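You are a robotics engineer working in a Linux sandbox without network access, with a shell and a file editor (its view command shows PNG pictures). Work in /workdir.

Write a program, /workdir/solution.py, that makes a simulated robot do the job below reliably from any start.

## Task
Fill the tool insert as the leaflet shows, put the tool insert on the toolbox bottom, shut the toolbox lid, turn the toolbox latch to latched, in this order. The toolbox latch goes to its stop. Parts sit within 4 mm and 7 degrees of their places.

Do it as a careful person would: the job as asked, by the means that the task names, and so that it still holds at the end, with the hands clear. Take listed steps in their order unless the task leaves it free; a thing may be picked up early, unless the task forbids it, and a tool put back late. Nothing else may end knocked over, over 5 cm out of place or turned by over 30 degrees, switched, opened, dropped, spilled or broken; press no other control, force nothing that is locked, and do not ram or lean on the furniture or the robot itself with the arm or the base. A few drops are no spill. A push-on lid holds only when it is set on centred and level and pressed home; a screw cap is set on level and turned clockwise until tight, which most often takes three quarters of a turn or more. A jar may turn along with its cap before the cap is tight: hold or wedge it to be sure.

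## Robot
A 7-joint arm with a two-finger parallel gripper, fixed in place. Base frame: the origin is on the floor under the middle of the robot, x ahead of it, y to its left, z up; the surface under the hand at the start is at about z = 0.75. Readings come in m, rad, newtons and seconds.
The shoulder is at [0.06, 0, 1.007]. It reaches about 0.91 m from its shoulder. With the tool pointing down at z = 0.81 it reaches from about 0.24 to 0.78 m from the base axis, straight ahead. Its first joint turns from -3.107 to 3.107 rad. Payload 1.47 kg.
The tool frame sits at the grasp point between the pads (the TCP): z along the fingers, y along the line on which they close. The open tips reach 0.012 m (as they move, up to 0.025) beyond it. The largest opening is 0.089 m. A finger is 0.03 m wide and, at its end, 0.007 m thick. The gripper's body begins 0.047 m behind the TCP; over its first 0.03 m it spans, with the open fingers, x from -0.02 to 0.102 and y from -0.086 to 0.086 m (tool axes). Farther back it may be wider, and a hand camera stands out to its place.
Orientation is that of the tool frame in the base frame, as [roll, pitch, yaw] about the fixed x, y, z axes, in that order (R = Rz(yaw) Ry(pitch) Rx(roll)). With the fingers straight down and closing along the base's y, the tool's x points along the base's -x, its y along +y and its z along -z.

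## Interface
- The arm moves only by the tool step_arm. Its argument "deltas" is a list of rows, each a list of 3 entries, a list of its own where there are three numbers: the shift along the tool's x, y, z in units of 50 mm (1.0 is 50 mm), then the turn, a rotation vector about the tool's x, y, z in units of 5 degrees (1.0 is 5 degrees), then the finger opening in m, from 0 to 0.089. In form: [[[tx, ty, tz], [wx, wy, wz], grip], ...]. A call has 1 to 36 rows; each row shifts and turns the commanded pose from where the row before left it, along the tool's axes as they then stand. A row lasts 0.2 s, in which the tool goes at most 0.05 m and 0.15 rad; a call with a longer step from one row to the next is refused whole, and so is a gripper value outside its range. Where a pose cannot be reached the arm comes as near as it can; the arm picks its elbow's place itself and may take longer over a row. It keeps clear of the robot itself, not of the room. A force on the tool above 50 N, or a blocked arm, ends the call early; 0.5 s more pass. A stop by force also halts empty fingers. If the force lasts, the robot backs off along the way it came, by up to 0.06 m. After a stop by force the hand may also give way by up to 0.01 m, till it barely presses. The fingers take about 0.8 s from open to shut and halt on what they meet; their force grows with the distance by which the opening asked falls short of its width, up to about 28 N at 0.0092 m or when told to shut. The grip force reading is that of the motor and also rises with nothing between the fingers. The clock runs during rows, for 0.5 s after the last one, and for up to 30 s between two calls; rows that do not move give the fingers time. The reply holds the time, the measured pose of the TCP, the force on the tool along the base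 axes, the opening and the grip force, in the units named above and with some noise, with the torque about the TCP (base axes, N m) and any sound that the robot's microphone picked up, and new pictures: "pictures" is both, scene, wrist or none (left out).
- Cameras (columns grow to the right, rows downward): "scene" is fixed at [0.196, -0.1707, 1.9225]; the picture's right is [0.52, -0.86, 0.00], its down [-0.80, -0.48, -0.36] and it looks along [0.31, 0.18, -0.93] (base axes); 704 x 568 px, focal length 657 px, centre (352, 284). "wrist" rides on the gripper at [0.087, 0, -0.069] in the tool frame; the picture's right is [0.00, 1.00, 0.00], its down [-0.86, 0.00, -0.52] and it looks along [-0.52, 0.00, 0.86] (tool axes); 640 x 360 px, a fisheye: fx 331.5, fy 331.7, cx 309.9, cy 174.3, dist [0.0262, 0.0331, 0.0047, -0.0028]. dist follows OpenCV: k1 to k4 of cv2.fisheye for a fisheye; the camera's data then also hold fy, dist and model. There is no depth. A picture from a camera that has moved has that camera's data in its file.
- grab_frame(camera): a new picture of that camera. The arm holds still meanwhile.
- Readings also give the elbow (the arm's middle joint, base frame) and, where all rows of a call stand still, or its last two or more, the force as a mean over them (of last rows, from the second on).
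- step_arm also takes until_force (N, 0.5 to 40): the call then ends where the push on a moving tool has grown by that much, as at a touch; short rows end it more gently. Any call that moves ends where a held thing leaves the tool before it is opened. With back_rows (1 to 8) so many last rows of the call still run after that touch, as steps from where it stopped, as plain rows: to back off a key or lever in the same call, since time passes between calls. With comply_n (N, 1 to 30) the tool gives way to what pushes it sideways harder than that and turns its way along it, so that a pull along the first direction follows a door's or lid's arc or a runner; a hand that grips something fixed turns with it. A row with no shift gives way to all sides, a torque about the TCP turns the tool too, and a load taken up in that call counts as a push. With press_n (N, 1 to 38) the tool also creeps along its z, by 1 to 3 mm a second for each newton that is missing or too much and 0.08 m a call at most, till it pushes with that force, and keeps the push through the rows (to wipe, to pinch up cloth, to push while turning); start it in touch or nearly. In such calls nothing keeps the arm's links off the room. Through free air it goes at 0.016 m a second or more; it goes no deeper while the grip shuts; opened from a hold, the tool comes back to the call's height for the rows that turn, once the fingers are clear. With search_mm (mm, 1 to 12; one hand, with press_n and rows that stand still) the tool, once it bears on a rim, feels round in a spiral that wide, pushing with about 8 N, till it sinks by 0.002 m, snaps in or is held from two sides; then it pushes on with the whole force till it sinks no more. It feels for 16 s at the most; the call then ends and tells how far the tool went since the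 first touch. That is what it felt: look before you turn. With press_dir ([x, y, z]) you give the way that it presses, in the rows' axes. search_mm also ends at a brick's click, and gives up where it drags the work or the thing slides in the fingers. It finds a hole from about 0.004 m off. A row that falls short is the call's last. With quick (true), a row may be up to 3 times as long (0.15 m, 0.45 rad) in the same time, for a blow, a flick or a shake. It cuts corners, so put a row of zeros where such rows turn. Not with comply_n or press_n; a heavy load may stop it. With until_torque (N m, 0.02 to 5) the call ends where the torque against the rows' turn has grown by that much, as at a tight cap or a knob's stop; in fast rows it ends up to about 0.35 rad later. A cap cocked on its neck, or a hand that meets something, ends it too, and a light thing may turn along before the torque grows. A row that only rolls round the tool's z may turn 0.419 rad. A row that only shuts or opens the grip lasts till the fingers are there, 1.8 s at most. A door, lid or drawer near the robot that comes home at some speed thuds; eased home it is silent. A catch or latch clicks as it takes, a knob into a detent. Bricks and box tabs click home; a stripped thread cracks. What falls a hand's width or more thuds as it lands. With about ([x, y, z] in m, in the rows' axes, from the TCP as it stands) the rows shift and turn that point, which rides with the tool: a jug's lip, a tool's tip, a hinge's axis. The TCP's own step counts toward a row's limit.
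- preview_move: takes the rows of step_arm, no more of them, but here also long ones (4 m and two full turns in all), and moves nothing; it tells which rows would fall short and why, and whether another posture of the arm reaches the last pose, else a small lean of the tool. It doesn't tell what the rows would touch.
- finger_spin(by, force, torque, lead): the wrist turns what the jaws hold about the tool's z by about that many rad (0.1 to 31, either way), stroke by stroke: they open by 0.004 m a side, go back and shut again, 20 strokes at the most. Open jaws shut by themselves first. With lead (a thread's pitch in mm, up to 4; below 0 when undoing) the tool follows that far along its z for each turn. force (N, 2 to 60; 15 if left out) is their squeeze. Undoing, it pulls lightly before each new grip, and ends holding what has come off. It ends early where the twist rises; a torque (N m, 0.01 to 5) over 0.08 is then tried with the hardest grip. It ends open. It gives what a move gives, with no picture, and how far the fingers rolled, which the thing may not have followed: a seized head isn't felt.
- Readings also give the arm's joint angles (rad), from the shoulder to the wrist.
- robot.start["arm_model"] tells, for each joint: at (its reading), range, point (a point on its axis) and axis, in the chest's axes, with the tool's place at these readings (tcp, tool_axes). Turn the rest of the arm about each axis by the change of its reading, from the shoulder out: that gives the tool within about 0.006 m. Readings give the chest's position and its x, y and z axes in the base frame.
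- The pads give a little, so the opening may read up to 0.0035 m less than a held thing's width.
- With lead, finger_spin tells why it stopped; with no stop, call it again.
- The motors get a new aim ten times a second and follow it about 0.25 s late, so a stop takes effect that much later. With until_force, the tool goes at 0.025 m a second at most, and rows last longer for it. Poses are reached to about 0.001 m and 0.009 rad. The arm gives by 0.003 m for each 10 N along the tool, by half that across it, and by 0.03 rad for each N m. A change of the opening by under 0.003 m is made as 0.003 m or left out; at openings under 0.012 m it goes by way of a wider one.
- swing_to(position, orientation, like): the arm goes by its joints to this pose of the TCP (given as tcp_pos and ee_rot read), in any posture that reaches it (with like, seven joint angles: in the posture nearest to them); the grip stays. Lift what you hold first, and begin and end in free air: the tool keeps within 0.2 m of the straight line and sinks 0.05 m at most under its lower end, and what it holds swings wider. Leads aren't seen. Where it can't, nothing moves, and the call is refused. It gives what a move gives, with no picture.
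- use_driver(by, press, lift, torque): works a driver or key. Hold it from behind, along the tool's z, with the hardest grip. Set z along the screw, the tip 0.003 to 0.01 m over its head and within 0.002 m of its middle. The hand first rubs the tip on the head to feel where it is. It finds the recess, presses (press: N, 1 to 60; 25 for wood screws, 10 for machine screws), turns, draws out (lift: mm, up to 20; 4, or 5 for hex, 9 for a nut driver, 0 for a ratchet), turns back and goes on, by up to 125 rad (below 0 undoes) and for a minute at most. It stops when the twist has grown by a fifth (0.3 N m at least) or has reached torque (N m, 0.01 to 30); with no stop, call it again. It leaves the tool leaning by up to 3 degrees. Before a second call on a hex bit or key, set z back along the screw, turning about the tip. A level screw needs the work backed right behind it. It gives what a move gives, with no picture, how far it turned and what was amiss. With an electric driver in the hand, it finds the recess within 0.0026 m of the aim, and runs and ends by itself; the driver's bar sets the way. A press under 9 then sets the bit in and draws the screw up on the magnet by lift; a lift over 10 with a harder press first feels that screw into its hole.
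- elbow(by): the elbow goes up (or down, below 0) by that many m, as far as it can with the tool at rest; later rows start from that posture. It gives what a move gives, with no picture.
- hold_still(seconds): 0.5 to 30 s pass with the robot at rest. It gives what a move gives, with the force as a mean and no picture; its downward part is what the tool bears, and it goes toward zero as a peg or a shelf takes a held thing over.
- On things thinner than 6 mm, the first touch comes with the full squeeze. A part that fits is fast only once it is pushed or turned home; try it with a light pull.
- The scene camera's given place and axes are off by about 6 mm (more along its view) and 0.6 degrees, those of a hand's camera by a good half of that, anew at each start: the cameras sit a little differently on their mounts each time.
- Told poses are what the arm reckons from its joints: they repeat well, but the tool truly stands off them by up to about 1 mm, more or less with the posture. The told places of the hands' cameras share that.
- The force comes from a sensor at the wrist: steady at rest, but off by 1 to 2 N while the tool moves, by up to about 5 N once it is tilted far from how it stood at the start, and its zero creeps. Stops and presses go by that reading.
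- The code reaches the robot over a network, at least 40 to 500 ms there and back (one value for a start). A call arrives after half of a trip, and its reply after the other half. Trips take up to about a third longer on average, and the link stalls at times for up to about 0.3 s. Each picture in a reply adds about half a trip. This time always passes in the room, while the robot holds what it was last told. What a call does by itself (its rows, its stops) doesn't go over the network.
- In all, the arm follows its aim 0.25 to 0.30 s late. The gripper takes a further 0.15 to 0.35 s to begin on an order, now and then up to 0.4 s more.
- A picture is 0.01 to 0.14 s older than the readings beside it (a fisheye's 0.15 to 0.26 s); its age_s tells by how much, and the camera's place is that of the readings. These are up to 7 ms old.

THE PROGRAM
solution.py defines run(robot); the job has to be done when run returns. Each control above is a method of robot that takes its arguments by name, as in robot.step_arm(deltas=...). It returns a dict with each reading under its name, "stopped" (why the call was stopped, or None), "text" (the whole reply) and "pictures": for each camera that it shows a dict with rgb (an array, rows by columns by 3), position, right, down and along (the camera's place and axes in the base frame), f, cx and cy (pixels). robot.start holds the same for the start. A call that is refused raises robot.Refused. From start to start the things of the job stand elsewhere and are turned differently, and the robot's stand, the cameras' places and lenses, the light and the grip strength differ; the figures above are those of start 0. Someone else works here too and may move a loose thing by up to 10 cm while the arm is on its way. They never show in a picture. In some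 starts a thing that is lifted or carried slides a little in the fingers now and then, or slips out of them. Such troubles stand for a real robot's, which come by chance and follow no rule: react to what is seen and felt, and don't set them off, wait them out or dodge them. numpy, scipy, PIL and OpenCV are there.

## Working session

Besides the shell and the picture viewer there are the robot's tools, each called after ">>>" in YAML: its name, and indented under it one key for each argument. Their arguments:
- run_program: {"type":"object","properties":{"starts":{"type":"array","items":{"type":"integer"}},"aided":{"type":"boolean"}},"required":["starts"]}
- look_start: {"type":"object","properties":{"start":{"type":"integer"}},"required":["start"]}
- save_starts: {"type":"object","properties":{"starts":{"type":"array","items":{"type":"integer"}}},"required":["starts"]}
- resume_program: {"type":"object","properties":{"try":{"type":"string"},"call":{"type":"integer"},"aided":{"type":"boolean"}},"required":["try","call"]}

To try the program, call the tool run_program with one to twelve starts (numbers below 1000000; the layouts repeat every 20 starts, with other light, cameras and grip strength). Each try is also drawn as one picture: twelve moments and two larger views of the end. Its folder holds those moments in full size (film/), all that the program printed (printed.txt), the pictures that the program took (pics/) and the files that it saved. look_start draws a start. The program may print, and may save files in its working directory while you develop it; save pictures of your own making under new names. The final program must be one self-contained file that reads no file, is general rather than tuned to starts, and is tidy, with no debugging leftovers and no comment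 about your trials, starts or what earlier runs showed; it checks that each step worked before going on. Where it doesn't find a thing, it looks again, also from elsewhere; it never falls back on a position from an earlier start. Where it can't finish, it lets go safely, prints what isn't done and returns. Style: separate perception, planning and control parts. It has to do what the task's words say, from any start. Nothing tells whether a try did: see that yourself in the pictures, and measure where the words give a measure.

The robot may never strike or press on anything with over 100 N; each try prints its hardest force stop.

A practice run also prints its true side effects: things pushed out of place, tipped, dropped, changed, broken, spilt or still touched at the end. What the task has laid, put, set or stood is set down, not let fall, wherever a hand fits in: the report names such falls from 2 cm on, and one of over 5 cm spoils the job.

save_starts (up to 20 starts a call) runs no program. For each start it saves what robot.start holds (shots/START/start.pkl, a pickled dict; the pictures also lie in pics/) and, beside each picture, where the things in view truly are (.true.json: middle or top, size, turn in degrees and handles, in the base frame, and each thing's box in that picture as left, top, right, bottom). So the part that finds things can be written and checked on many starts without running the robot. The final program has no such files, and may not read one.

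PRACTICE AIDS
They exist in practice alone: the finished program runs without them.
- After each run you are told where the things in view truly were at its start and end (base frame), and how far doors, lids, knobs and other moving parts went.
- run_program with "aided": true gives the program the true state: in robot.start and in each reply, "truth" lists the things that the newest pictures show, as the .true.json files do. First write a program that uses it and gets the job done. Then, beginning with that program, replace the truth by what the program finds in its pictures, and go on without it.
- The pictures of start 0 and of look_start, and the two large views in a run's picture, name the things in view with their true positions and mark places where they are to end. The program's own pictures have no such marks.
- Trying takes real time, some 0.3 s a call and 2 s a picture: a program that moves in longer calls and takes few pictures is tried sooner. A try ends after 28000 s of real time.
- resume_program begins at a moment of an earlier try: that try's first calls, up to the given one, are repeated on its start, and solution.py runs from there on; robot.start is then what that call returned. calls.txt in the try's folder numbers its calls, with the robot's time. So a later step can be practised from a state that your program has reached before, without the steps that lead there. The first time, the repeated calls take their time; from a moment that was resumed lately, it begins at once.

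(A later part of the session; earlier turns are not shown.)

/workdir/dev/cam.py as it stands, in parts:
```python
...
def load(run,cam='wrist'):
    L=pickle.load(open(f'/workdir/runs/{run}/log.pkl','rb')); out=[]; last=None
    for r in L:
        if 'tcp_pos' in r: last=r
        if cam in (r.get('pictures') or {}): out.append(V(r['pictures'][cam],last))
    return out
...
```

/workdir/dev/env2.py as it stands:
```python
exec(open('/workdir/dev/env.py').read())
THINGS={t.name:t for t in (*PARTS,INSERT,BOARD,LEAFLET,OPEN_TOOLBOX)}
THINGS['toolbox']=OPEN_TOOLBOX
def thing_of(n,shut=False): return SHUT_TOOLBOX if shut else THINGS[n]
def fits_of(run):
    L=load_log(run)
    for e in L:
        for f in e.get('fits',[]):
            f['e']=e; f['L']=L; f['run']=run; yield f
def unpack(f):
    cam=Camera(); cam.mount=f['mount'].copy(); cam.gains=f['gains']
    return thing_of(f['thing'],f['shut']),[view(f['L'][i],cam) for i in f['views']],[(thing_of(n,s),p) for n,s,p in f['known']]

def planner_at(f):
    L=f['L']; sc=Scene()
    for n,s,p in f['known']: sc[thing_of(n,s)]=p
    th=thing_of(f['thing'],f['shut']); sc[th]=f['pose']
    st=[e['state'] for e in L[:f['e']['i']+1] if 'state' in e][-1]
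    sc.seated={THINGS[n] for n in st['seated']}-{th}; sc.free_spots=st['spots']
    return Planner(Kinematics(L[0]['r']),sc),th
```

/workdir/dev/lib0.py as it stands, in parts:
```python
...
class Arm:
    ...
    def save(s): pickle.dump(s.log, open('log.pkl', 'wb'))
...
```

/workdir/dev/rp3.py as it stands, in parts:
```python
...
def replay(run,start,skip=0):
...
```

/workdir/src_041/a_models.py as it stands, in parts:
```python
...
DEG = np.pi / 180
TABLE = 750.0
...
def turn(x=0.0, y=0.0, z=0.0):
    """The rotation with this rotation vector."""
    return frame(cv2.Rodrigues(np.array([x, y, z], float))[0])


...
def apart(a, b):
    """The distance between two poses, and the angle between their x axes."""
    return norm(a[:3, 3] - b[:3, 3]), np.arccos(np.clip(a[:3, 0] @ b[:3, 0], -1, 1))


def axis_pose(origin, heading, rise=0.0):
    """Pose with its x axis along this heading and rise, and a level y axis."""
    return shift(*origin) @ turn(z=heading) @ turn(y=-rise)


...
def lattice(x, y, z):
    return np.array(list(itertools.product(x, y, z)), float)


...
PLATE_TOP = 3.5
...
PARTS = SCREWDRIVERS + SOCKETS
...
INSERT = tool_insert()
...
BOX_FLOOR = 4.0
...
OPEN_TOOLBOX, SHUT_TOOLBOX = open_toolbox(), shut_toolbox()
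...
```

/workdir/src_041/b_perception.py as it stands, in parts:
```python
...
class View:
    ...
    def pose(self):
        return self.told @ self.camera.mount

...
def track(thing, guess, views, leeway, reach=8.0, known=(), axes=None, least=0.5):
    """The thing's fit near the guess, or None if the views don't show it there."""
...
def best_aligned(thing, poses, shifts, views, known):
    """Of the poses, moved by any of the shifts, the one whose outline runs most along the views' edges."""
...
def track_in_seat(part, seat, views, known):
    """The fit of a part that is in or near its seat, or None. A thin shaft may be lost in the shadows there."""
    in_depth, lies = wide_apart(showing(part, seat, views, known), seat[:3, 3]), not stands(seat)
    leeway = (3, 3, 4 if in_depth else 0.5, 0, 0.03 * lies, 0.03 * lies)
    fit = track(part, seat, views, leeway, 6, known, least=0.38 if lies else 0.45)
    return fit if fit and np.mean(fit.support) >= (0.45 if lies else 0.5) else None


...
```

>>> run_program:
  starts: [235,248,249,250,251,252,253,254,255,256,257,258]

```text
start 235: the program ran to its end; ended at 1159 s after 417 calls; force stops 0; side effects: none; picture: runs/042_start235/film.png
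truly, at the start (base frame, m): tool insert middle [0.544, 0.023, 0.782], turned -91.0 degrees; big cross-head screwdriver middle [0.504, -0.223, 0.76], turned -88.0 degrees; mains tester screwdriver middle [0.628, -0.178, 0.756], turned -65.0 degrees; slim flat screwdriver middle [0.451, -0.328, 0.755], turned 97.0 degrees; slim cross-head screwdriver middle [0.501, -0.464, 0.755], turned 20.0 degrees; red wrench socket middle [0.698, 0.005, 0.771], turned -90.0 degrees; yellow wrench socket middle [0.642, 0.051, 0.771], turned -90.0 degrees; green wrench socket middle [0.698, -0.041, 0.771], turned -90.0 degrees; white wrench socket middle [0.642, -0.041, 0.771], turned -90.0 degrees; purple wrench socket middle [0.698, 0.051, 0.771], turned -90.0 degrees; pink wrench socket middle [0.642, 0.005, 0.771], turned -90.0 degrees; toolbox bottom top [0.59, 0.335, 0.754], turned -75.0 degrees; toolbox lid middle [0.732, 0.372, 0.897], turned to 120.0 degrees (shut 0.0, open 120.0); toolbox latch middle [0.526, 0.319, 0.81], turned to 160.0 degrees (shut 0.0, open 160.0); toolbox tray middle [0.68, 0.363, 0.866], turned to 120.0 degrees (shut 0.0, open 120.0); right tray link middle [0.674, 0.223, 0.851], turned to 120.0 degrees (shut 0.0, open 120.0)
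truly, at the end (base frame, m): toolbox lid middle [0.602, 0.345, 0.871], turned to -0.0 degrees (shut 0.0, open 120.0); toolbox latch middle [0.523, 0.325, 0.846], turned to -0.0 degrees (shut 0.0, open 160.0); toolbox handle middle [0.63, 0.352, 0.88], turned to -0.0 degrees (shut 0.0, open 90.0); toolbox middle [0.599, 0.344, 0.797], turned -76.0 degrees; socket board middle [0.67, 0.005, 0.754], turned -90.0 degrees
truly, parts that move: toolbox lid turns from 0 (shut) to 120 (open) degrees: 120 at the start, -0 to 120 on the way, -0 at the end; toolbox latch turns from 0 (shut) to 160 (open) degrees: 160 at the start, -0 to 160 on the way, -0 at the end; toolbox tray turns from 0 (shut) to 120 (open) degrees: 120 at the start, -0 to 120 on the way, -0 at the end; right tray link turns from 0 (shut) to 120 (open) degrees: 120 at the start, -0 to 120 on the way, -0 at the end; tester flag label turns from 0 (shut) to 170 (open) degrees: 4 at the start, -8.9 to 4.1 on the way, -8.4 at the end; left tray link turns from 0 (shut) to 120 (open) degrees: 120 at the start, 120 to 120 on the way, 120 at the end; toolbox handle turns from 0 (shut) to 90 (open) degrees: -0 at the start, -0 to -0 on the way, -0 at the end
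Setback: the red socket slipped out of the fingers
Setback: the tool insert slipped out of the fingers
Done.

start 248: the program ran to its end; ended at 1192 s after 432 calls; force stops 0; side effects: none; picture: runs/042_start248/film.png
truly, at the start (base frame, m): tool insert middle [0.507, 0.008, 0.782], turned 70.0 degrees; big cross-head screwdriver middle [0.482, -0.221, 0.76], turned -68.0 degrees; mains tester screwdriver middle [0.618, -0.229, 0.756], turned -28.0 degrees; slim flat screwdriver middle [0.523, -0.359, 0.755], turned 173.0 degrees; slim cross-head screwdriver middle [0.515, -0.453, 0.755], turned 25.0 degrees; red wrench socket middle [0.717, -0.012, 0.771], turned 11.0 degrees; yellow wrench socket middle [0.672, 0.014, 0.771], turned 174.0 degrees; green wrench socket middle [0.63, 0.054, 0.771], turned -55.0 degrees; white wrench socket middle [0.642, -0.041, 0.771], turned -90.0 degrees; purple wrench socket middle [0.698, 0.051, 0.771], turned -90.0 degrees; pink wrench socket middle [0.642, 0.005, 0.771], turned -90.0 degrees; toolbox lid middle [0.683, 0.393, 0.897], turned to 120.0 degrees (shut 0.0, open 120.0); toolbox latch middle [0.487, 0.312, 0.81], turned to 160.0 degrees (shut 0.0, open 160.0); right tray link middle [0.647, 0.237, 0.851], turned to 120.0 degrees (shut 0.0, open 120.0); toolbox tray middle [0.634, 0.377, 0.866], turned to 120.0 degrees (shut 0.0, open 120.0); toolbox middle [0.556, 0.341, 0.797], turned -68.0 degrees
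truly, at the end (base frame, m): toolbox lid middle [0.56, 0.344, 0.871], turned to -0.0 degrees (shut 0.0, open 120.0); toolbox latch middle [0.485, 0.313, 0.846], turned to -0.0 degrees (shut 0.0, open 160.0); toolbox handle middle [0.586, 0.356, 0.88], turned to -0.0 degrees (shut 0.0, open 90.0); toolbox middle [0.557, 0.343, 0.797], turned -67.0 degrees; socket board middle [0.67, 0.005, 0.754], turned -90.0 degrees
truly, parts that move: toolbox lid turns from 0 (shut) to 120 (open) degrees: 120 at the start, -0 to 120 on the way, -0 at the end; toolbox latch turns from 0 (shut) to 160 (open) degrees: 160 at the start, -0 to 160 on the way, -0 at the end; right tray link turns from 0 (shut) to 120 (open) degrees: 120 at the start, -0 to 120 on the way, -0 at the end; toolbox tray turns from 0 (shut) to 120 (open) degrees: 120 at the start, -0 to 120 on the way, -0 at the end; tester flag label turns from 0 (shut) to 170 (open) degrees: 4 at the start, -3.7 to 4.1 on the way, -3.3 at the end; left tray link turns from 0 (shut) to 120 (open) degrees: 120 at the start, -0 to 120 on the way, -0 at the end; toolbox handle turns from 0 (shut) to 90 (open) degrees: -0 at the start, -0 to -0 on the way, -0 at the end
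Setback: the pink socket slipped out of the fingers
Done.

start 249: the program ran to its end; ended at 1008 s after 382 calls; force stops 0; side effects: none; picture: runs/042_start249/film.png
truly, at the start (base frame, m): tool insert middle [0.578, -0.099, 0.782], turned -83.0 degrees; big cross-head screwdriver middle [0.538, -0.32, 0.76], turned -72.0 degrees; mains tester screwdriver middle [0.627, -0.327, 0.756], turned -76.0 degrees; slim flat screwdriver middle [0.587, -0.49, 0.755], turned 89.0 degrees; slim cross-head screwdriver middle [0.538, -0.539, 0.755], turned 71.0 degrees; red wrench socket middle [0.749, -0.086, 0.771], turned -116.0 degrees; yellow wrench socket middle [0.692, -0.049, 0.771], turned -90.0 degrees; green wrench socket middle [0.748, -0.141, 0.771], turned -90.0 degrees; white wrench socket middle [0.692, -0.141, 0.771], turned -90.0 degrees; purple wrench socket middle [0.748, -0.049, 0.771], turned -90.0 degrees; pink wrench socket middle [0.692, -0.095, 0.771], turned -90.0 degrees; toolbox bottom top [0.633, 0.23, 0.754], turned -118.0 degrees; toolbox lid middle [0.761, 0.16, 0.897], turned to 120.0 degrees (shut 0.0, open 120.0); toolbox latch middle [0.574, 0.261, 0.81], turned to 160.0 degrees (shut 0.0, open 160.0); right tray link middle [0.617, 0.09, 0.851], turned to 120.0 degrees (shut 0.0, open 120.0)
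truly, at the end (base frame, m): toolbox lid middle [0.648, 0.227, 0.871], turned to -0.0 degrees (shut 0.0, open 120.0); toolbox latch middle [0.576, 0.266, 0.846], turned to -0.0 degrees (shut 0.0, open 160.0); toolbox handle middle [0.673, 0.213, 0.88], turned to -0.0 degrees (shut 0.0, open 90.0); toolbox middle [0.645, 0.229, 0.797], turned -118.0 degrees
truly, parts that move: toolbox lid turns from 0 (shut) to 120 (open) degrees: 120 at the start, -0 to 120 on the way, -0 at the end; toolbox latch turns from 0 (shut) to 160 (open) degrees: 160 at the start, -0 to 160 on the way, -0 at the end; right tray link turns from 0 (shut) to 120 (open) degrees: 120 at the start, -0 to 120 on the way, -0 at the end; toolbox tray turns from 0 (shut) to 120 (open) degrees: 120 at the start, -0 to 120 on the way, -0 at the end; tester flag label turns from 0 (shut) to 170 (open) degrees: 4 at the start, -4.8 to 4.1 on the way, -4.4 at the end; toolbox handle turns from 0 (shut) to 90 (open) degrees: 0.1 at the start, -0 to 0.1 on the way, -0 at the end; left tray link turns from 0 (shut) to 120 (open) degrees: 120 at the start, 119.8 to 120 on the way, 119.8 at the end
Done.

start 250: the program ran to its end; ended at 1353 s after 442 calls; force stops 0; side effects: none; picture: runs/042_start250/film.png
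truly, at the start (base frame, m): tool insert middle [0.577, -0.005, 0.782], turned -100.0 degrees; big cross-head screwdriver middle [0.501, -0.235, 0.76], turned -103.0 degrees; mains tester screwdriver middle [0.659, -0.266, 0.756], turned -40.0 degrees; slim flat screwdriver middle [0.633, -0.423, 0.755], turned 92.0 degrees; slim cross-head screwdriver middle [0.573, -0.522, 0.755], turned 13.0 degrees; red wrench socket middle [0.732, -0.055, 0.771], turned -55.0 degrees; yellow wrench socket middle [0.672, -0.008, 0.771], turned -118.0 degrees; green wrench socket middle [0.719, -0.015, 0.771], turned 6.0 degrees; white wrench socket middle [0.766, -0.056, 0.771], turned 16.0 degrees; purple wrench socket middle [0.748, 0.001, 0.771], turned -90.0 degrees; pink wrench socket middle [0.692, -0.045, 0.771], turned -90.0 degrees; toolbox bottom top [0.63, 0.291, 0.754], turned -99.0 degrees; toolbox lid middle [0.775, 0.269, 0.897], turned to 120.0 degrees (shut 0.0, open 120.0); toolbox latch middle [0.565, 0.301, 0.81], turned to 160.0 degrees (shut 0.0, open 160.0)
truly, at the end (base frame, m): toolbox lid middle [0.642, 0.291, 0.871], turned to -0.0 degrees (shut 0.0, open 120.0); toolbox latch middle [0.561, 0.303, 0.846], turned to -0.0 degrees (shut 0.0, open 160.0); toolbox handle middle [0.67, 0.287, 0.88], turned to -0.0 degrees (shut 0.0, open 90.0); toolbox middle [0.639, 0.291, 0.797], turned -99.0 degrees
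truly, parts that move: toolbox lid turns from 0 (shut) to 120 (open) degrees: 120 at the start, -0 to 120 on the way, -0 at the end; toolbox latch turns from 0 (shut) to 160 (open) degrees: 160 at the start, -0 to 160 on the way, -0 at the end; right tray link turns from 0 (shut) to 120 (open) degrees: 120 at the start, 120 to 120 on the way, 120 at the end; toolbox tray turns from 0 (shut) to 120 (open) degrees: 120 at the start, -0 to 120 on the way, -0 at the end; tester flag label turns from 0 (shut) to 170 (open) degrees: 4 at the start, -2.8 to 4.1 on the way, -2.4 at the end; left tray link turns from 0 (shut) to 120 (open) degrees: 120 at the start, -0 to 120 on the way, -0 at the end; toolbox handle turns from 0 (shut) to 90 (open) degrees: -0 at the start, -0 to -0 on the way, -0 at the end
Setback: the hand was stopped on its way
Setback: the pink socket slipped out of the fingers
Setback: the purple socket slipped out of the fingers
Setback: the white socket slipped out of the fingers
Setback: the white socket slipped out of the fingers
Done.

start 251: the program ran to its end; ended at 1176 s after 404 calls; force stops 0; side effects: none; picture: runs/042_start251/film.png
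truly, at the start (base frame, m): tool insert middle [0.525, 0.104, 0.782], turned -84.0 degrees; big cross-head screwdriver middle [0.464, -0.12, 0.76], turned -72.0 degrees; mains tester screwdriver middle [0.605, -0.099, 0.756], turned -32.0 degrees; slim flat screwdriver middle [0.611, -0.269, 0.755], turned 93.0 degrees; slim cross-head screwdriver middle [0.611, -0.386, 0.755], turned 12.0 degrees; red wrench socket middle [0.698, 0.105, 0.771], turned -90.0 degrees; yellow wrench socket middle [0.642, 0.151, 0.771], turned -90.0 degrees; green wrench socket middle [0.687, 0.07, 0.771], turned -72.0 degrees; white wrench socket middle [0.642, 0.059, 0.771], turned -90.0 degrees; purple wrench socket middle [0.698, 0.151, 0.771], turned -90.0 degrees; pink wrench socket middle [0.642, 0.105, 0.771], turned -90.0 degrees; toolbox bottom top [0.559, 0.421, 0.754], turned -114.0 degrees; toolbox lid middle [0.693, 0.363, 0.897], turned to 120.0 degrees (shut 0.0, open 120.0); toolbox latch middle [0.499, 0.448, 0.81], turned to 160.0 degrees (shut 0.0, open 160.0)
truly, at the end (base frame, m): toolbox lid middle [0.571, 0.42, 0.871], turned to -0.0 degrees (shut 0.0, open 120.0); toolbox latch middle [0.497, 0.453, 0.846], turned to -0.0 degrees (shut 0.0, open 160.0); toolbox handle middle [0.598, 0.408, 0.88], turned to -0.0 degrees (shut 0.0, open 90.0); toolbox middle [0.568, 0.421, 0.797], turned -114.0 degrees
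truly, parts that move: toolbox lid turns from 0 (shut) to 120 (open) degrees: 120 at the start, -0 to 120 on the way, -0 at the end; toolbox latch turns from 0 (shut) to 160 (open) degrees: 160 at the start, -0 to 160 on the way, -0 at the end; right tray link turns from 0 (shut) to 120 (open) degrees: 120 at the start, -0 to 120 on the way, -0 at the end; toolbox tray turns from 0 (shut) to 120 (open) degrees: 120 at the start, -0 to 120 on the way, -0 at the end; tester flag label turns from 0 (shut) to 170 (open) degrees: 4 at the start, -4.6 to 4.1 on the way, -4.1 at the end; toolbox handle turns from 0 (shut) to 90 (open) degrees: 0.1 at the start, -0 to 0.1 on the way, -0 at the end; left tray link turns from 0 (shut) to 120 (open) degrees: 120 at the start, -0 to 120 on the way, -0 at the end
Setback: the pink socket slipped out of the fingers
Done.

start 252: the program ran to its end; ended at 974 s after 375 calls; force stops 0; side effects: none; picture: runs/042_start252/film.png
truly, at the start (base frame, m): tool insert middle [0.579, 0.015, 0.782], turned -95.0 degrees; big cross-head screwdriver middle [0.52, -0.216, 0.76], turned -81.0 degrees; mains tester screwdriver middle [0.612, -0.207, 0.756], turned -70.0 degrees; slim flat screwdriver middle [0.528, -0.403, 0.755], turned 87.0 degrees; slim cross-head screwdriver middle [0.619, -0.437, 0.755], turned 63.0 degrees; red wrench socket middle [0.726, 0.003, 0.771], turned -3.0 degrees; yellow wrench socket middle [0.692, 0.051, 0.771], turned -90.0 degrees; green wrench socket middle [0.748, -0.041, 0.771], turned -90.0 degrees; white wrench socket middle [0.672, 0.011, 0.771], turned -75.0 degrees; purple wrench socket middle [0.748, 0.051, 0.771], turned -90.0 degrees; pink wrench socket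 middle [0.763, 0.017, 0.771], turned 25.0 degrees; toolbox bottom top [0.637, 0.342, 0.754], turned -109.0 degrees; toolbox lid middle [0.775, 0.294, 0.897], turned to 120.0 degrees (shut 0.0, open 120.0); toolbox latch middle [0.575, 0.364, 0.81], turned to 160.0 degrees (shut 0.0, open 160.0); right tray link middle [0.644, 0.202, 0.851], turned to 120.0 degrees (shut 0.0, open 120.0)
truly, at the end (base frame, m): toolbox lid middle [0.65, 0.335, 0.871], turned to -0.0 degrees (shut 0.0, open 120.0); toolbox latch middle [0.574, 0.362, 0.846], turned to -0.0 degrees (shut 0.0, open 160.0); toolbox handle middle [0.677, 0.325, 0.88], turned to -0.0 degrees (shut 0.0, open 90.0); toolbox middle [0.647, 0.336, 0.797], turned -110.0 degrees
truly, parts that move: toolbox lid turns from 0 (shut) to 120 (open) degrees: 120 at the start, -0 to 120 on the way, -0 at the end; toolbox latch turns from 0 (shut) to 160 (open) degrees: 160 at the start, -0 to 160 on the way, -0 at the end; right tray link turns from 0 (shut) to 120 (open) degrees: 120 at the start, -0 to 120 on the way, -0 at the end; toolbox tray turns from 0 (shut) to 120 (open) degrees: 120 at the start, -0 to 120 on the way, -0 at the end; tester flag label turns from 0 (shut) to 170 (open) degrees: 4 at the start, -7.6 to 4.1 on the way, -7.2 at the end; left tray link turns from 0 (shut) to 120 (open) degrees: 120 at the start, -0 to 120 on the way, -0 at the end; toolbox handle turns from 0 (shut) to 90 (open) degrees: -0 at the start, -0 to -0 on the way, -0 at the end
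Done.

start 253: the program ran to its end; ended at 1027 s after 386 calls; force stops 0; side effects: none; picture: runs/042_start253/film.png
truly, at the start (base frame, m): tool insert middle [0.538, 0.008, 0.782], turned -83.0 degrees; big cross-head screwdriver middle [0.496, -0.227, 0.76], turned -80.0 degrees; mains tester screwdriver middle [0.599, -0.238, 0.756], turned -50.0 degrees; slim flat screwdriver middle [0.503, -0.404, 0.755], turned 63.0 degrees; slim cross-head screwdriver middle [0.634, -0.46, 0.755], turned 69.0 degrees; red wrench socket middle [0.698, 0.005, 0.771], turned -90.0 degrees; yellow wrench socket middle [0.642, 0.051, 0.771], turned -90.0 degrees; green wrench socket middle [0.698, -0.041, 0.771], turned -90.0 degrees; white wrench socket middle [0.642, -0.041, 0.771], turned -90.0 degrees; purple wrench socket middle [0.671, 0.047, 0.771], turned 91.0 degrees; pink wrench socket middle [0.668, 0.015, 0.771], turned -7.0 degrees; toolbox bottom top [0.563, 0.324, 0.754], turned -94.0 degrees; toolbox lid middle [0.709, 0.313, 0.897], turned to 120.0 degrees (shut 0.0, open 120.0); toolbox latch middle [0.498, 0.329, 0.81], turned to 160.0 degrees (shut 0.0, open 160.0)
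truly, at the end (base frame, m): toolbox lid middle [0.578, 0.322, 0.871], turned to -0.0 degrees (shut 0.0, open 120.0); toolbox latch middle [0.497, 0.329, 0.846], turned to -0.0 degrees (shut 0.0, open 160.0); toolbox handle middle [0.607, 0.319, 0.88], turned to -0.0 degrees (shut 0.0, open 90.0); toolbox middle [0.575, 0.322, 0.797], turned -95.0 degrees
truly, parts that move: toolbox lid turns from 0 (shut) to 120 (open) degrees: 120 at the start, -0 to 120 on the way, -0 at the end; toolbox latch turns from 0 (shut) to 160 (open) degrees: 160 at the start, -0 to 160 on the way, -0 at the end; right tray link turns from 0 (shut) to 120 (open) degrees: 120 at the start, 120 to 120 on the way, 120 at the end; toolbox tray turns from 0 (shut) to 120 (open) degrees: 120 at the start, -0 to 120 on the way, -0 at the end; tester flag label turns from 0 (shut) to 170 (open) degrees: 4 at the start, -6.9 to 4.1 on the way, -6.4 at the end; left tray link turns from 0 (shut) to 120 (open) degrees: 120 at the start, -0 to 120 on the way, -0 at the end; toolbox handle turns from 0 (shut) to 90 (open) degrees: -0 at the start, -0 to -0 on the way, -0 at the end
Done.

start 254: the program ran to its end; ended at 1071 s after 381 calls; force stops 0; side effects: none; picture: runs/042_start254/film.png
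truly, at the start (base frame, m): tool insert middle [0.584, 0.093, 0.782], turned -87.0 degrees; big cross-head screwdriver middle [0.532, -0.142, 0.76], turned -73.0 degrees; mains tester screwdriver middle [0.656, -0.136, 0.756], turned -55.0 degrees; slim flat screwdriver middle [0.621, -0.27, 0.755], turned -157.0 degrees; slim cross-head screwdriver middle [0.542, -0.349, 0.755], turned 12.0 degrees; red wrench socket middle [0.729, 0.118, 0.771], turned -15.0 degrees; yellow wrench socket middle [0.699, 0.154, 0.771], turned -93.0 degrees; green wrench socket middle [0.751, 0.059, 0.771], turned -93.0 degrees; white wrench socket middle [0.695, 0.062, 0.771], turned -93.0 degrees; purple wrench socket middle [0.755, 0.151, 0.771], turned -93.0 degrees; pink wrench socket middle [0.697, 0.108, 0.771], turned -93.0 degrees; toolbox lid middle [0.784, 0.373, 0.897], turned to 120.0 degrees (shut 0.0, open 120.0); toolbox latch middle [0.574, 0.399, 0.81], turned to 160.0 degrees (shut 0.0, open 160.0); right tray link middle [0.676, 0.255, 0.851], turned to 120.0 degrees (shut 0.0, open 120.0); toolbox tray middle [0.733, 0.384, 0.866], turned to 120.0 degrees (shut 0.0, open 120.0); toolbox middle [0.647, 0.39, 0.797], turned -97.0 degrees
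truly, at the end (base frame, m): toolbox lid middle [0.653, 0.392, 0.871], turned to -0.0 degrees (shut 0.0, open 120.0); toolbox latch middle [0.572, 0.402, 0.846], turned to -0.0 degrees (shut 0.0, open 160.0); toolbox handle middle [0.681, 0.388, 0.88], turned to -0.0 degrees (shut 0.0, open 90.0); toolbox middle [0.65, 0.393, 0.797], turned -97.0 degrees
truly, parts that move: toolbox lid turns from 0 (shut) to 120 (open) degrees: 120 at the start, -0 to 120 on the way, -0 at the end; toolbox latch turns from 0 (shut) to 160 (open) degrees: 160 at the start, -0 to 160 on the way, -0 at the end; right tray link turns from 0 (shut) to 120 (open) degrees: 120 at the start, -0 to 120 on the way, -0 at the end; toolbox tray turns from 0 (shut) to 120 (open) degrees: 120 at the start, -0 to 120 on the way, -0 at the end; tester flag label turns from 0 (shut) to 170 (open) degrees: 4 at the start, -21.4 to 4.1 on the way, -21.1 at the end; left tray link turns from 0 (shut) to 120 (open) degrees: 120 at the start, -0 to 120 on the way, -0 at the end; toolbox handle turns from 0 (shut) to 90 (open) degrees: -0 at the start, -0 to -0 on the way, -0 at the end
Done.

start 255: the program ran to its end; ended at 1087 s after 373 calls; force stops 0; side effects: none; picture: runs/042_start255/film.png
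truly, at the start (base frame, m): tool insert middle [0.544, 0.023, 0.782], turned -91.0 degrees; big cross-head screwdriver middle [0.504, -0.223, 0.76], turned -88.0 degrees; mains tester screwdriver middle [0.628, -0.178, 0.756], turned -65.0 degrees; slim flat screwdriver middle [0.451, -0.328, 0.755], turned 97.0 degrees; slim cross-head screwdriver middle [0.501, -0.464, 0.755], turned 20.0 degrees; red wrench socket middle [0.698, 0.005, 0.771], turned -90.0 degrees; yellow wrench socket middle [0.642, 0.051, 0.771], turned -90.0 degrees; green wrench socket middle [0.698, -0.041, 0.771], turned -90.0 degrees; white wrench socket middle [0.642, -0.041, 0.771], turned -90.0 degrees; purple wrench socket middle [0.698, 0.051, 0.771], turned -90.0 degrees; pink wrench socket middle [0.642, 0.005, 0.771], turned -90.0 degrees; toolbox bottom top [0.59, 0.335, 0.754], turned -75.0 degrees; toolbox lid middle [0.732, 0.372, 0.897], turned to 120.0 degrees (shut 0.0, open 120.0); toolbox latch middle [0.526, 0.319, 0.81], turned to 160.0 degrees (shut 0.0, open 160.0); right tray link middle [0.674, 0.223, 0.851], turned to 120.0 degrees (shut 0.0, open 120.0)
truly, at the end (base frame, m): toolbox lid middle [0.603, 0.339, 0.871], turned to -0.0 degrees (shut 0.0, open 120.0); toolbox latch middle [0.524, 0.319, 0.846], turned to -0.0 degrees (shut 0.0, open 160.0); toolbox handle middle [0.631, 0.347, 0.88], turned to -0.0 degrees (shut 0.0, open 90.0); toolbox middle [0.6, 0.338, 0.797], turned -75.0 degrees; socket board middle [0.67, 0.005, 0.754], turned -90.0 degrees
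truly, parts that move: toolbox lid turns from 0 (shut) to 120 (open) degrees: 120 at the start, -0 to 120 on the way, -0 at the end; toolbox latch turns from 0 (shut) to 160 (open) degrees: 160 at the start, -0 to 160 on the way, -0 at the end; right tray link turns from 0 (shut) to 120 (open) degrees: 120 at the start, -0 to 120 on the way, -0 at the end; toolbox tray turns from 0 (shut) to 120 (open) degrees: 120 at the start, -0 to 120 on the way, -0 at the end; tester flag label turns from 0 (shut) to 170 (open) degrees: 4 at the start, -3.6 to 4.1 on the way, -3.2 at the end; left tray link turns from 0 (shut) to 120 (open) degrees: 120 at the start, 120 to 120 on the way, 120 at the end; toolbox handle turns from 0 (shut) to 90 (open) degrees: -0 at the start, -0 to -0 on the way, -0 at the end
Done.

start 256: the program ran to its end; ended at 1093 s after 375 calls; force stops 0; side effects: none; picture: runs/042_start256/film.png
truly, at the start (base frame, m): tool insert middle [0.574, 0.039, 0.782], turned -84.0 degrees; big cross-head screwdriver middle [0.512, -0.211, 0.76], turned -69.0 degrees; mains tester screwdriver middle [0.627, -0.189, 0.756], turned -42.0 degrees; slim flat screwdriver middle [0.545, -0.351, 0.755], turned 167.0 degrees; slim cross-head screwdriver middle [0.599, -0.453, 0.755], turned 62.0 degrees; red wrench socket middle [0.748, 0.005, 0.771], turned -90.0 degrees; yellow wrench socket middle [0.692, 0.051, 0.771], turned -90.0 degrees; green wrench socket middle [0.748, -0.041, 0.771], turned -90.0 degrees; white wrench socket middle [0.692, -0.041, 0.771], turned -90.0 degrees; purple wrench socket middle [0.767, 0.047, 0.771], turned -90.0 degrees; pink wrench socket middle [0.692, 0.005, 0.771], turned -90.0 degrees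; toolbox bottom top [0.617, 0.344, 0.754], turned -86.0 degrees; toolbox lid middle [0.763, 0.354, 0.897], turned to 120.0 degrees (shut 0.0, open 120.0); toolbox latch middle [0.551, 0.34, 0.81], turned to 160.0 degrees (shut 0.0, open 160.0)
truly, at the end (base frame, m): toolbox lid middle [0.629, 0.347, 0.871], turned to -0.0 degrees (shut 0.0, open 120.0); toolbox latch middle [0.547, 0.342, 0.846], turned to -0.0 degrees (shut 0.0, open 160.0); toolbox handle middle [0.658, 0.349, 0.88], turned to -0.0 degrees (shut 0.0, open 90.0); toolbox middle [0.625, 0.347, 0.797], turned -87.0 degrees
truly, parts that move: toolbox lid turns from 0 (shut) to 120 (open) degrees: 120 at the start, -0 to 120 on the way, -0 at the end; toolbox latch turns from 0 (shut) to 160 (open) degrees: 160 at the start, -0 to 160 on the way, -0 at the end; right tray link turns from 0 (shut) to 120 (open) degrees: 120 at the start, 120 to 120 on the way, 120 at the end; toolbox tray turns from 0 (shut) to 120 (open) degrees: 120 at the start, -0 to 120 on the way, -0 at the end; tester flag label turns from 0 (shut) to 170 (open) degrees: 4 at the start, -6.3 to 4.1 on the way, -5.9 at the end; left tray link turns from 0 (shut) to 120 (open) degrees: 120 at the start, -0 to 120 on the way, -0 at the end; toolbox handle turns from 0 (shut) to 90 (open) degrees: -0 at the start, -0 to -0 on the way, -0 at the end
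Done.

start 257: the program ran to its end; ended at 1157 s after 410 calls; force stops 0; side effects: none; picture: runs/042_start257/film.png
truly, at the start (base frame, m): tool insert middle [0.525, 0.043, 0.782], turned -94.0 degrees; big cross-head screwdriver middle [0.459, -0.193, 0.76], turned -66.0 degrees; mains tester screwdriver middle [0.635, -0.177, 0.756], turned -23.0 degrees; slim flat screwdriver middle [0.552, -0.325, 0.755], turned 70.0 degrees; slim cross-head screwdriver middle [0.587, -0.454, 0.755], turned 39.0 degrees; red wrench socket middle [0.698, 0.005, 0.771], turned -90.0 degrees; yellow wrench socket middle [0.621, 0.047, 0.771], turned 62.0 degrees; green wrench socket middle [0.698, -0.041, 0.771], turned -90.0 degrees; white wrench socket middle [0.642, -0.041, 0.771], turned -90.0 degrees; purple wrench socket middle [0.698, 0.051, 0.771], turned -90.0 degrees; pink wrench socket middle [0.645, 0.015, 0.771], turned -173.0 degrees; toolbox lid middle [0.726, 0.388, 0.897], turned to 120.0 degrees (shut 0.0, open 120.0); toolbox latch middle [0.529, 0.311, 0.81], turned to 160.0 degrees (shut 0.0, open 160.0)
truly, at the end (base frame, m): toolbox lid middle [0.602, 0.339, 0.871], turned to -0.0 degrees (shut 0.0, open 120.0); toolbox latch middle [0.526, 0.31, 0.846], turned to -0.0 degrees (shut 0.0, open 160.0); toolbox handle middle [0.629, 0.35, 0.88], turned to -0.0 degrees (shut 0.0, open 90.0); toolbox middle [0.599, 0.338, 0.797], turned -69.0 degrees; socket board middle [0.67, 0.005, 0.754], turned -90.0 degrees
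truly, parts that move: toolbox lid turns from 0 (shut) to 120 (open) degrees: 120 at the start, -0 to 120 on the way, -0 at the end; toolbox latch turns from 0 (shut) to 160 (open) degrees: 160 at the start, 0 to 160 on the way, -0 at the end; right tray link turns from 0 (shut) to 120 (open) degrees: 120 at the start, -0 to 120 on the way, -0 at the end; toolbox tray turns from 0 (shut) to 120 (open) degrees: 120 at the start, -0 to 120 on the way, -0 at the end; tester flag label turns from 0 (shut) to 170 (open) degrees: 4 at the start, -14.5 to 4.1 on the way, -14.1 at the end; left tray link turns from 0 (shut) to 120 (open) degrees: 120 at the start, -0 to 120 on the way, -0 at the end; toolbox handle turns from 0 (shut) to 90 (open) degrees: -0 at the start, -0 to -0 on the way, -0 at the end
Setback: the pink socket slipped out of the fingers
Setback: the purple socket isn't where it was
Done.

start 258: the program ran to its end; ended at 1115 s after 364 calls; force stops 0; side effects: none; picture: runs/042_start258/film.png
truly, at the start (base frame, m): tool insert middle [0.53, -0.063, 0.782], turned -37.0 degrees; big cross-head screwdriver middle [0.523, -0.28, 0.76], turned -84.0 degrees; mains tester screwdriver middle [0.679, -0.33, 0.756], turned -41.0 degrees; slim flat screwdriver middle [0.607, -0.465, 0.755], turned 32.0 degrees; slim cross-head screwdriver middle [0.589, -0.528, 0.755], turned 20.0 degrees; red wrench socket middle [0.737, -0.042, 0.771], turned 108.0 degrees; yellow wrench socket middle [0.674, 0.005, 0.771], turned -58.0 degrees; green wrench socket middle [0.745, -0.077, 0.771], turned -92.0 degrees; white wrench socket middle [0.689, -0.075, 0.771], turned -92.0 degrees; purple wrench socket middle [0.738, 0.001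, 0.771], turned -144.0 degrees; pink wrench socket middle [0.691, -0.029, 0.771], turned -92.0 degrees; toolbox bottom top [0.603, 0.295, 0.754], turned -73.0 degrees; toolbox lid middle [0.743, 0.337, 0.897], turned to 120.0 degrees (shut 0.0, open 120.0); toolbox latch middle [0.54, 0.275, 0.81], turned to 160.0 degrees (shut 0.0, open 160.0)
truly, at the end (base frame, m): toolbox lid middle [0.619, 0.297, 0.871], turned to -0.0 degrees (shut 0.0, open 120.0); toolbox latch middle [0.541, 0.274, 0.846], turned to -0.0 degrees (shut 0.0, open 160.0); toolbox handle middle [0.647, 0.305, 0.88], turned to -0.0 degrees (shut 0.0, open 90.0); toolbox middle [0.616, 0.296, 0.797], turned -73.0 degrees; socket board middle [0.719, -0.03, 0.754], turned -92.0 degrees
truly, parts that move: toolbox lid turns from 0 (shut) to 120 (open) degrees: 120 at the start, -0 to 120 on the way, -0 at the end; toolbox latch turns from 0 (shut) to 160 (open) degrees: 160 at the start, -0 to 160 on the way, -0 at the end; toolbox tray turns from 0 (shut) to 120 (open) degrees: 120 at the start, -0 to 120 on the way, -0 at the end; right tray link turns from 0 (shut) to 120 (open) degrees: 120 at the start, -0 to 120 on the way, -0 at the end; tester flag label turns from 0 (shut) to 170 (open) degrees: 4 at the start, -4.7 to 4.1 on the way, -4.2 at the end; left tray link turns from 0 (shut) to 120 (open) degrees: 120 at the start, -0 to 120 on the way, -0 at the end; toolbox handle turns from 0 (shut) to 90 (open) degrees: -0 at the start, -0 to -0 on the way, -0 at the end
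Done.
```

```bash
cd /workdir; python dev/inside.py runs/042_start{235,248,249,250,251,252} 2>&1 | cut -c1-160; cp v/a.png v/in042a.png; python dev/inside.py runs/042_start{253,254,255,256,257,258} 2>&1 | cut -c1-160; cp v/a.png v/in042b.png; python - <<'E'
import json,glob,os,numpy as np
for f in sorted(glob.glob('runs/042_start235/pics/*_wrist.json')):
    d=json.load(open(f)); n=int(os.path.basename(f)[:3]); p=1000*np.array(d['position']); a=np.array(d['along'])
    if 335<n<440: print(n,p.round(0).astype(int),a.round(2))
E
```

```text
runs/042_start235 ['410', '457']
runs/042_start248 ['423', '473']
runs/042_start249 ['372', '419']
runs/042_start250 ['438', '486']
runs/042_start251 ['401', '446']
runs/042_start252 ['366', '413']
runs/042_start253 ['376', '425']
runs/042_start254 ['367', '375', '422']
runs/042_start255 ['363', '412']
runs/042_start256 ['363', '415']
runs/042_start257 ['401', '450']
runs/042_start258 ['355', '404']
339 [ 461 -124  942] [ 0.38  0.35 -0.86]
341 [ 606 -131  941] [-0.35  0.39 -0.86]
343 [ 636  350 1156] [-0.  0. -1.]
346 [ 479  310 1107] [ 0.54  0.14 -0.83]
348 [644  25 961] [-0.44  0.02 -0.9 ]
350 [479  35 976] [ 0.28 -0.02 -0.96]
354 [ 461 -123  941] [ 0.38  0.35 -0.86]
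356 [ 607 -130  941] [-0.35  0.39 -0.85]
359 [ 642  -28 1015] [-0.66  0.04 -0.75]
361 [643 -28 891] [-0.66  0.04 -0.75]
365 [642 -28 866] [-0.66  0.04 -0.75]
370 [ 635  350 1156] [-0.01  0.   -1.  ]
372 [ 477  310 1107] [ 0.54  0.13 -0.83]
374 [642  26 962] [-0.44  0.03 -0.9 ]
376 [478  36 976] [ 0.28 -0.02 -0.96]
380 [ 464 -125  941] [ 0.38  0.35 -0.86]
382 [ 609 -130  941] [-0.35  0.38 -0.86]
385 [613  45 959] [-0.19 -0.4  -0.9 ]
387 [ 598 -130  959] [-0.12  0.43 -0.9 ]
390 [ 642  -26 1015] [-0.66  0.02 -0.75]
392 [643 -26 892] [-0.66  0.02 -0.75]
395 [644 -27 868] [-0.66  0.02 -0.75]
400 [ 478  364 1024] [ 0.63  0.18 -0.76]
402 [476 364 973] [ 0.64  0.16 -0.75]
410 [ 594  340 1018] [-0.01 -0.   -1.  ]
412 [ 636  349 1156] [-0. -0. -1.]
414 [ 478  310 1106] [ 0.54  0.14 -0.83]
418 [ 729  374 1137] [ 0.23  0.06 -0.97]
427 [ 486  313 1123] [ 0.23  0.06 -0.97]
429 [ 364  282 1053] [ 0.67  0.17 -0.72]
431 [ 488  315 1123] [ 0.23  0.06 -0.97]
434 [ 364  283 1053] [ 0.67  0.17 -0.72]
438 [437 302 927] [ 0.61  0.16 -0.78]
```

View /workdir/v/in042a.png

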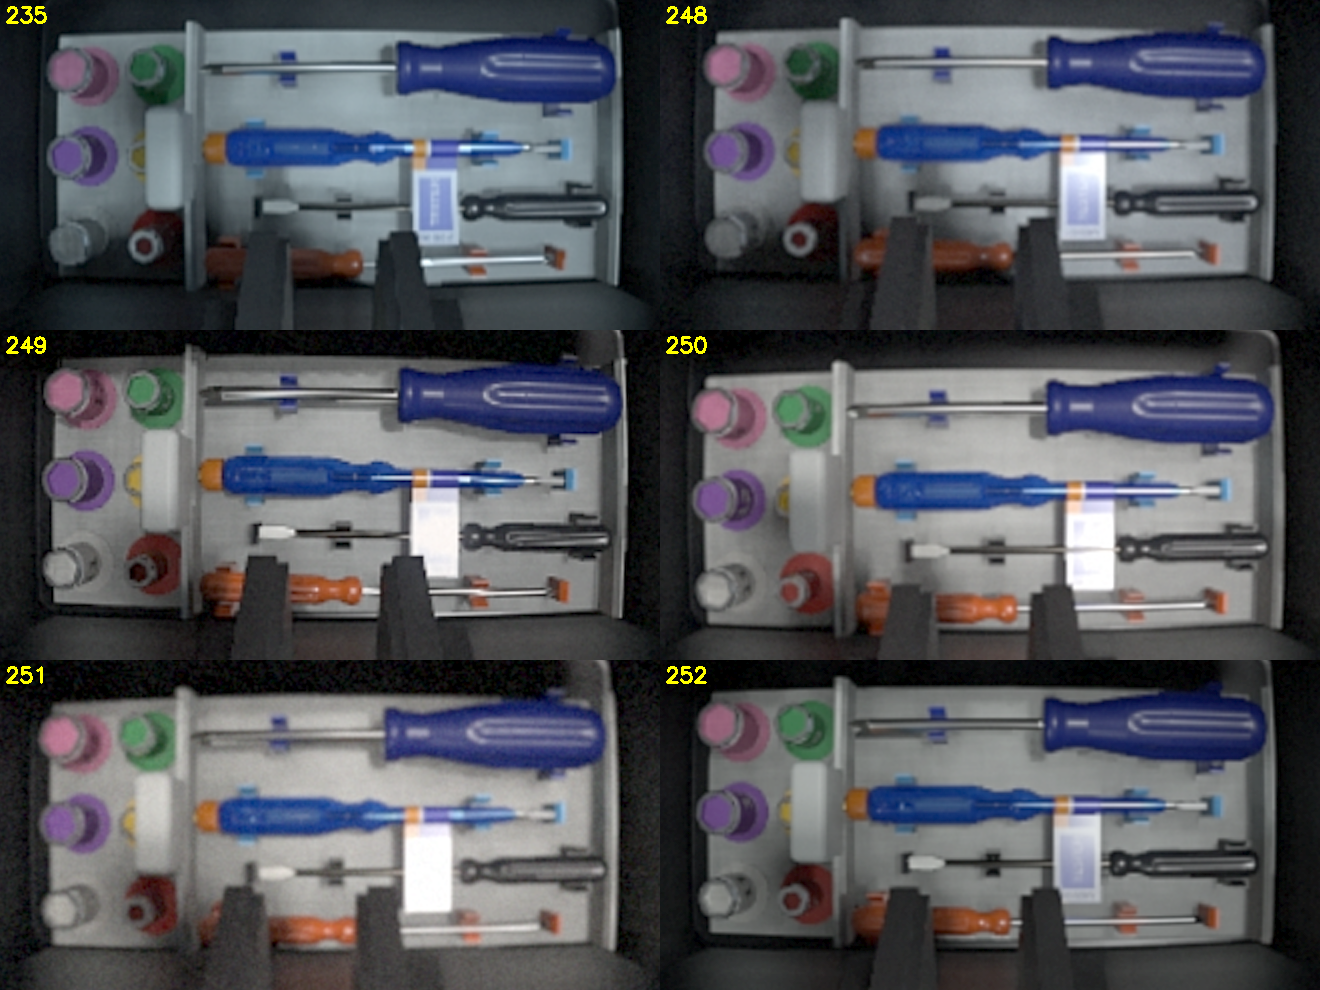

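View /workdir/v/in042b.png

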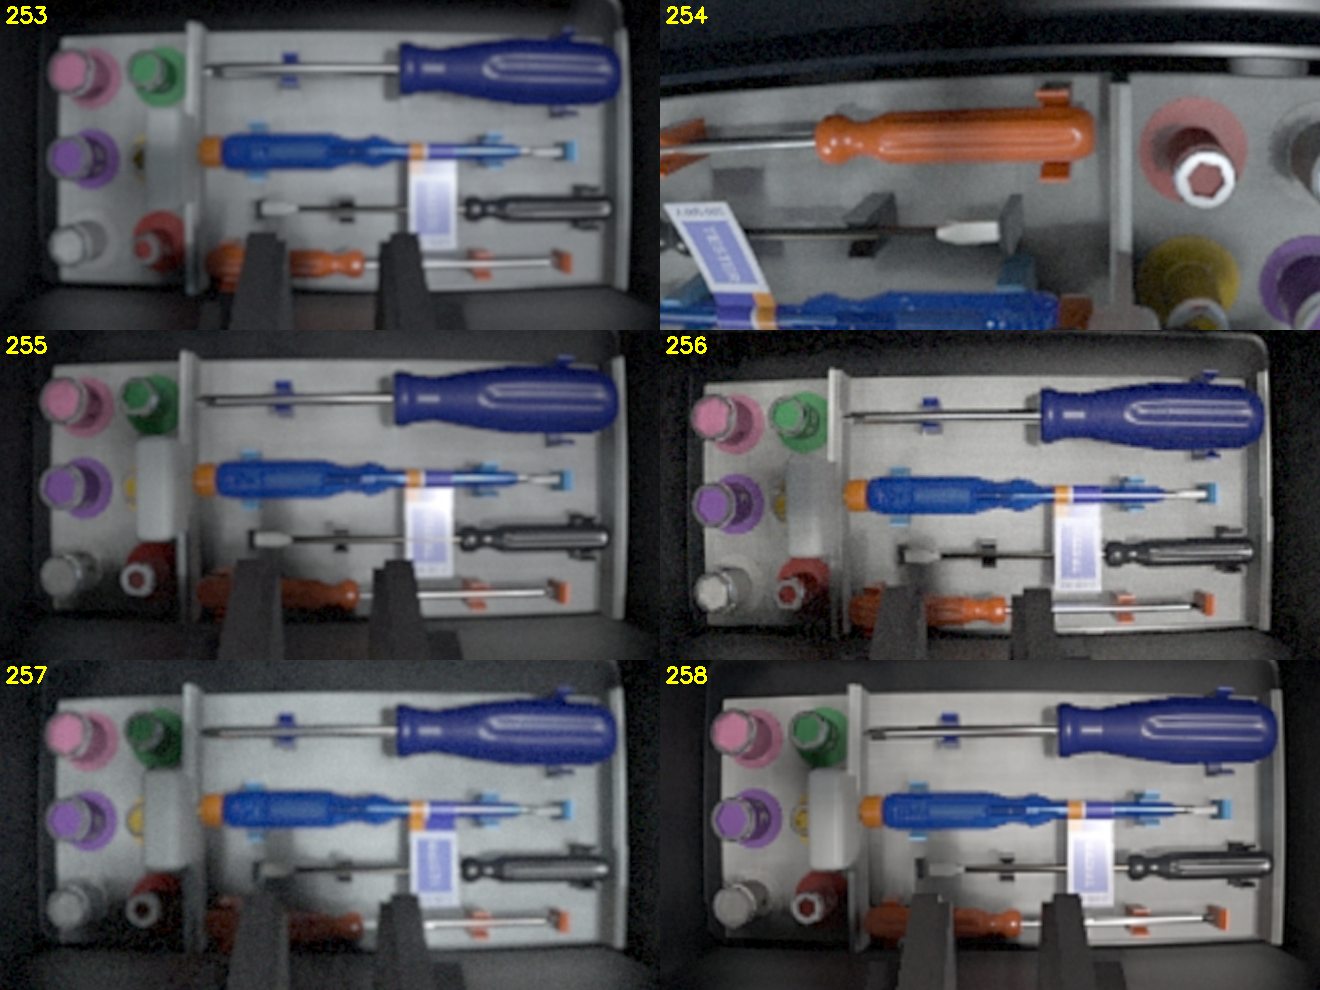

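```bash
cd /workdir; export OMP_NUM_THREADS=1 OPENBLAS_NUM_THREADS=1; cat > /tmp/m9.py <<'E'
exec(open('/workdir/dev/rp3.py').read())
K=lambda p:[(q,p@q.seat) for q in PARTS]
BOX={12:(637,342,-109),13:(563,324,-94),14:(639,391,-97),15:(590,335,-75),16:(617,344,-86),17:(590,335,-69),18:(603,295,-73),8:(548,338,-68),9:(633,230,-118),10:(630,291,-99),11:(559,421,-114)}
first={252:366,254:375,235:410,248:423,249:372,250:438,251:401,253:376,255:363,256:363,257:401,258:355}
for s,c in first.items():
    try:
        V,sc,N=replay('042_start%d'%s,s%20); v=V(c,20); x,y,h=BOX[s%20]
        fits=[]
        for hh in (h,h+180):
            g=axis_pose((x,y,TABLE+BOX_FLOOR+PLATE_TOP),hh*DEG); span=np.arange(-12,12.1,1.5)
            g=best_aligned(INSERT,[g@turn(z=a*DEG) for a in (-2,-1,0,1,2)],lattice(span,span,[0]),[v],K(g))
            fits.append(track(INSERT,g,[v],(4,4,0,0,0,0.05),6,K(g)+[(OPEN_TOOLBOX,sc[OPEN_TOOLBOX])],least=0.3))
        f=max(filter(None,fits),key=lambda f:f.score); row=[]
        for q in PARTS:
            kn=[(INSERT,f.pose)]+[k for k in K(f.pose) if k[0] is not q]
            t=track_in_seat(q,f.pose@q.seat,[v],kn)
            row.append('  -  ' if t is None else '%.1f/%.0f'%(apart(t.pose,f.pose@q.seat)[0],apart(t.pose,f.pose@q.seat)[1]/DEG))
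        print(s,'%.2f'%f.support[0],' '.join(row),flush=True)
    except Exception as x: print(s,'replay failed',repr(x)[:80],flush=True)
print([q.name for q in PARTS])
E
time timeout 400 python /tmp/m9.py 2>&1 | cut -c1-260 | tail -14; python - <<'E'
from PIL import Image, ImageDraw
import numpy as np
L=[(254,375),(252,366),(235,365),(235,376)]
W=Image.new('RGB',(1600,900))
for i,(s,n) in enumerate(L):
    m=np.array(Image.open('runs/042_start%d/pics/%03d_wrist.png'%(s,n)).convert('RGB'))/255
    m=Image.fromarray((255*m**0.65).astype(np.uint8))
    m=m.crop((130,70,490,272)).resize((800,450),Image.BICUBIC) if i<2 else m.resize((800,450),Image.BICUBIC)
    ImageDraw.Draw(m).text((5,5),'%d %d'%(s,n),fill=(255,255,0)); W.paste(m,((i%2)*800,(i//2)*450))
W.save('v/chk042.png')
E
```

```text
252 0.88 0.4/0 1.2/0 0.6/0 1.3/0 0.2/0 0.6/0 0.5/0 0.2/0 0.5/0 0.4/0
254 0.91 1.6/1 0.7/0 1.1/1 1.4/0 0.4/0 0.3/0 0.4/0 0.3/0 0.1/0 0.2/0
235 0.88 1.2/0 0.1/0 0.9/1 1.5/0 0.2/0 0.9/0 0.5/0 0.2/0 0.1/0 0.5/0
248 0.90 0.4/1 1.0/0 1.2/0 0.4/0 0.3/0 0.8/0 0.3/0 0.1/0 0.1/0 0.5/0
249 0.93 0.9/1 1.0/1 1.2/0 0.9/0 0.3/0 0.5/0 0.1/0 0.4/0 0.6/0 0.1/0
250 replay failed AttributeError("'NoneType' object has no attribute 'pose'")
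251 0.92 0.7/0 1.5/0 0.9/0 1.7/0 0.3/0 0.6/0 0.5/0 0.2/0 0.2/0 0.4/0
253 0.85 0.7/1 0.9/0 1.0/0 1.0/0 0.3/0 0.8/0 0.4/0 0.3/0 0.2/0 0.1/0
255 0.90 0.7/1 1.0/0 1.2/1 0.6/0 0.5/0 0.7/0 0.5/0 0.3/0 0.2/0 0.4/0
256 replay failed AttributeError("'NoneType' object has no attribute 'pose'")
257 0.88 1.7/0 1.4/0 0.9/0 0.7/0 0.1/0 0.6/0 0.5/0 0.2/0 0.3/0 1.0/0
258 0.90 0.9/1 1.0/0 1.1/0 1.0/0 0.3/0 0.6/0 0.3/0 0.2/0 0.5/0 0.3/0
['big cross-head screwdriver', 'slim flat screwdriver', 'slim cross-head screwdriver', 'mains tester', 'green socket', 'yellow socket', 'red socket', 'pink socket', 'purple socket', 'white socket']
real	1m18.625s
user	1m18.955s
sys	0m4.167s
```

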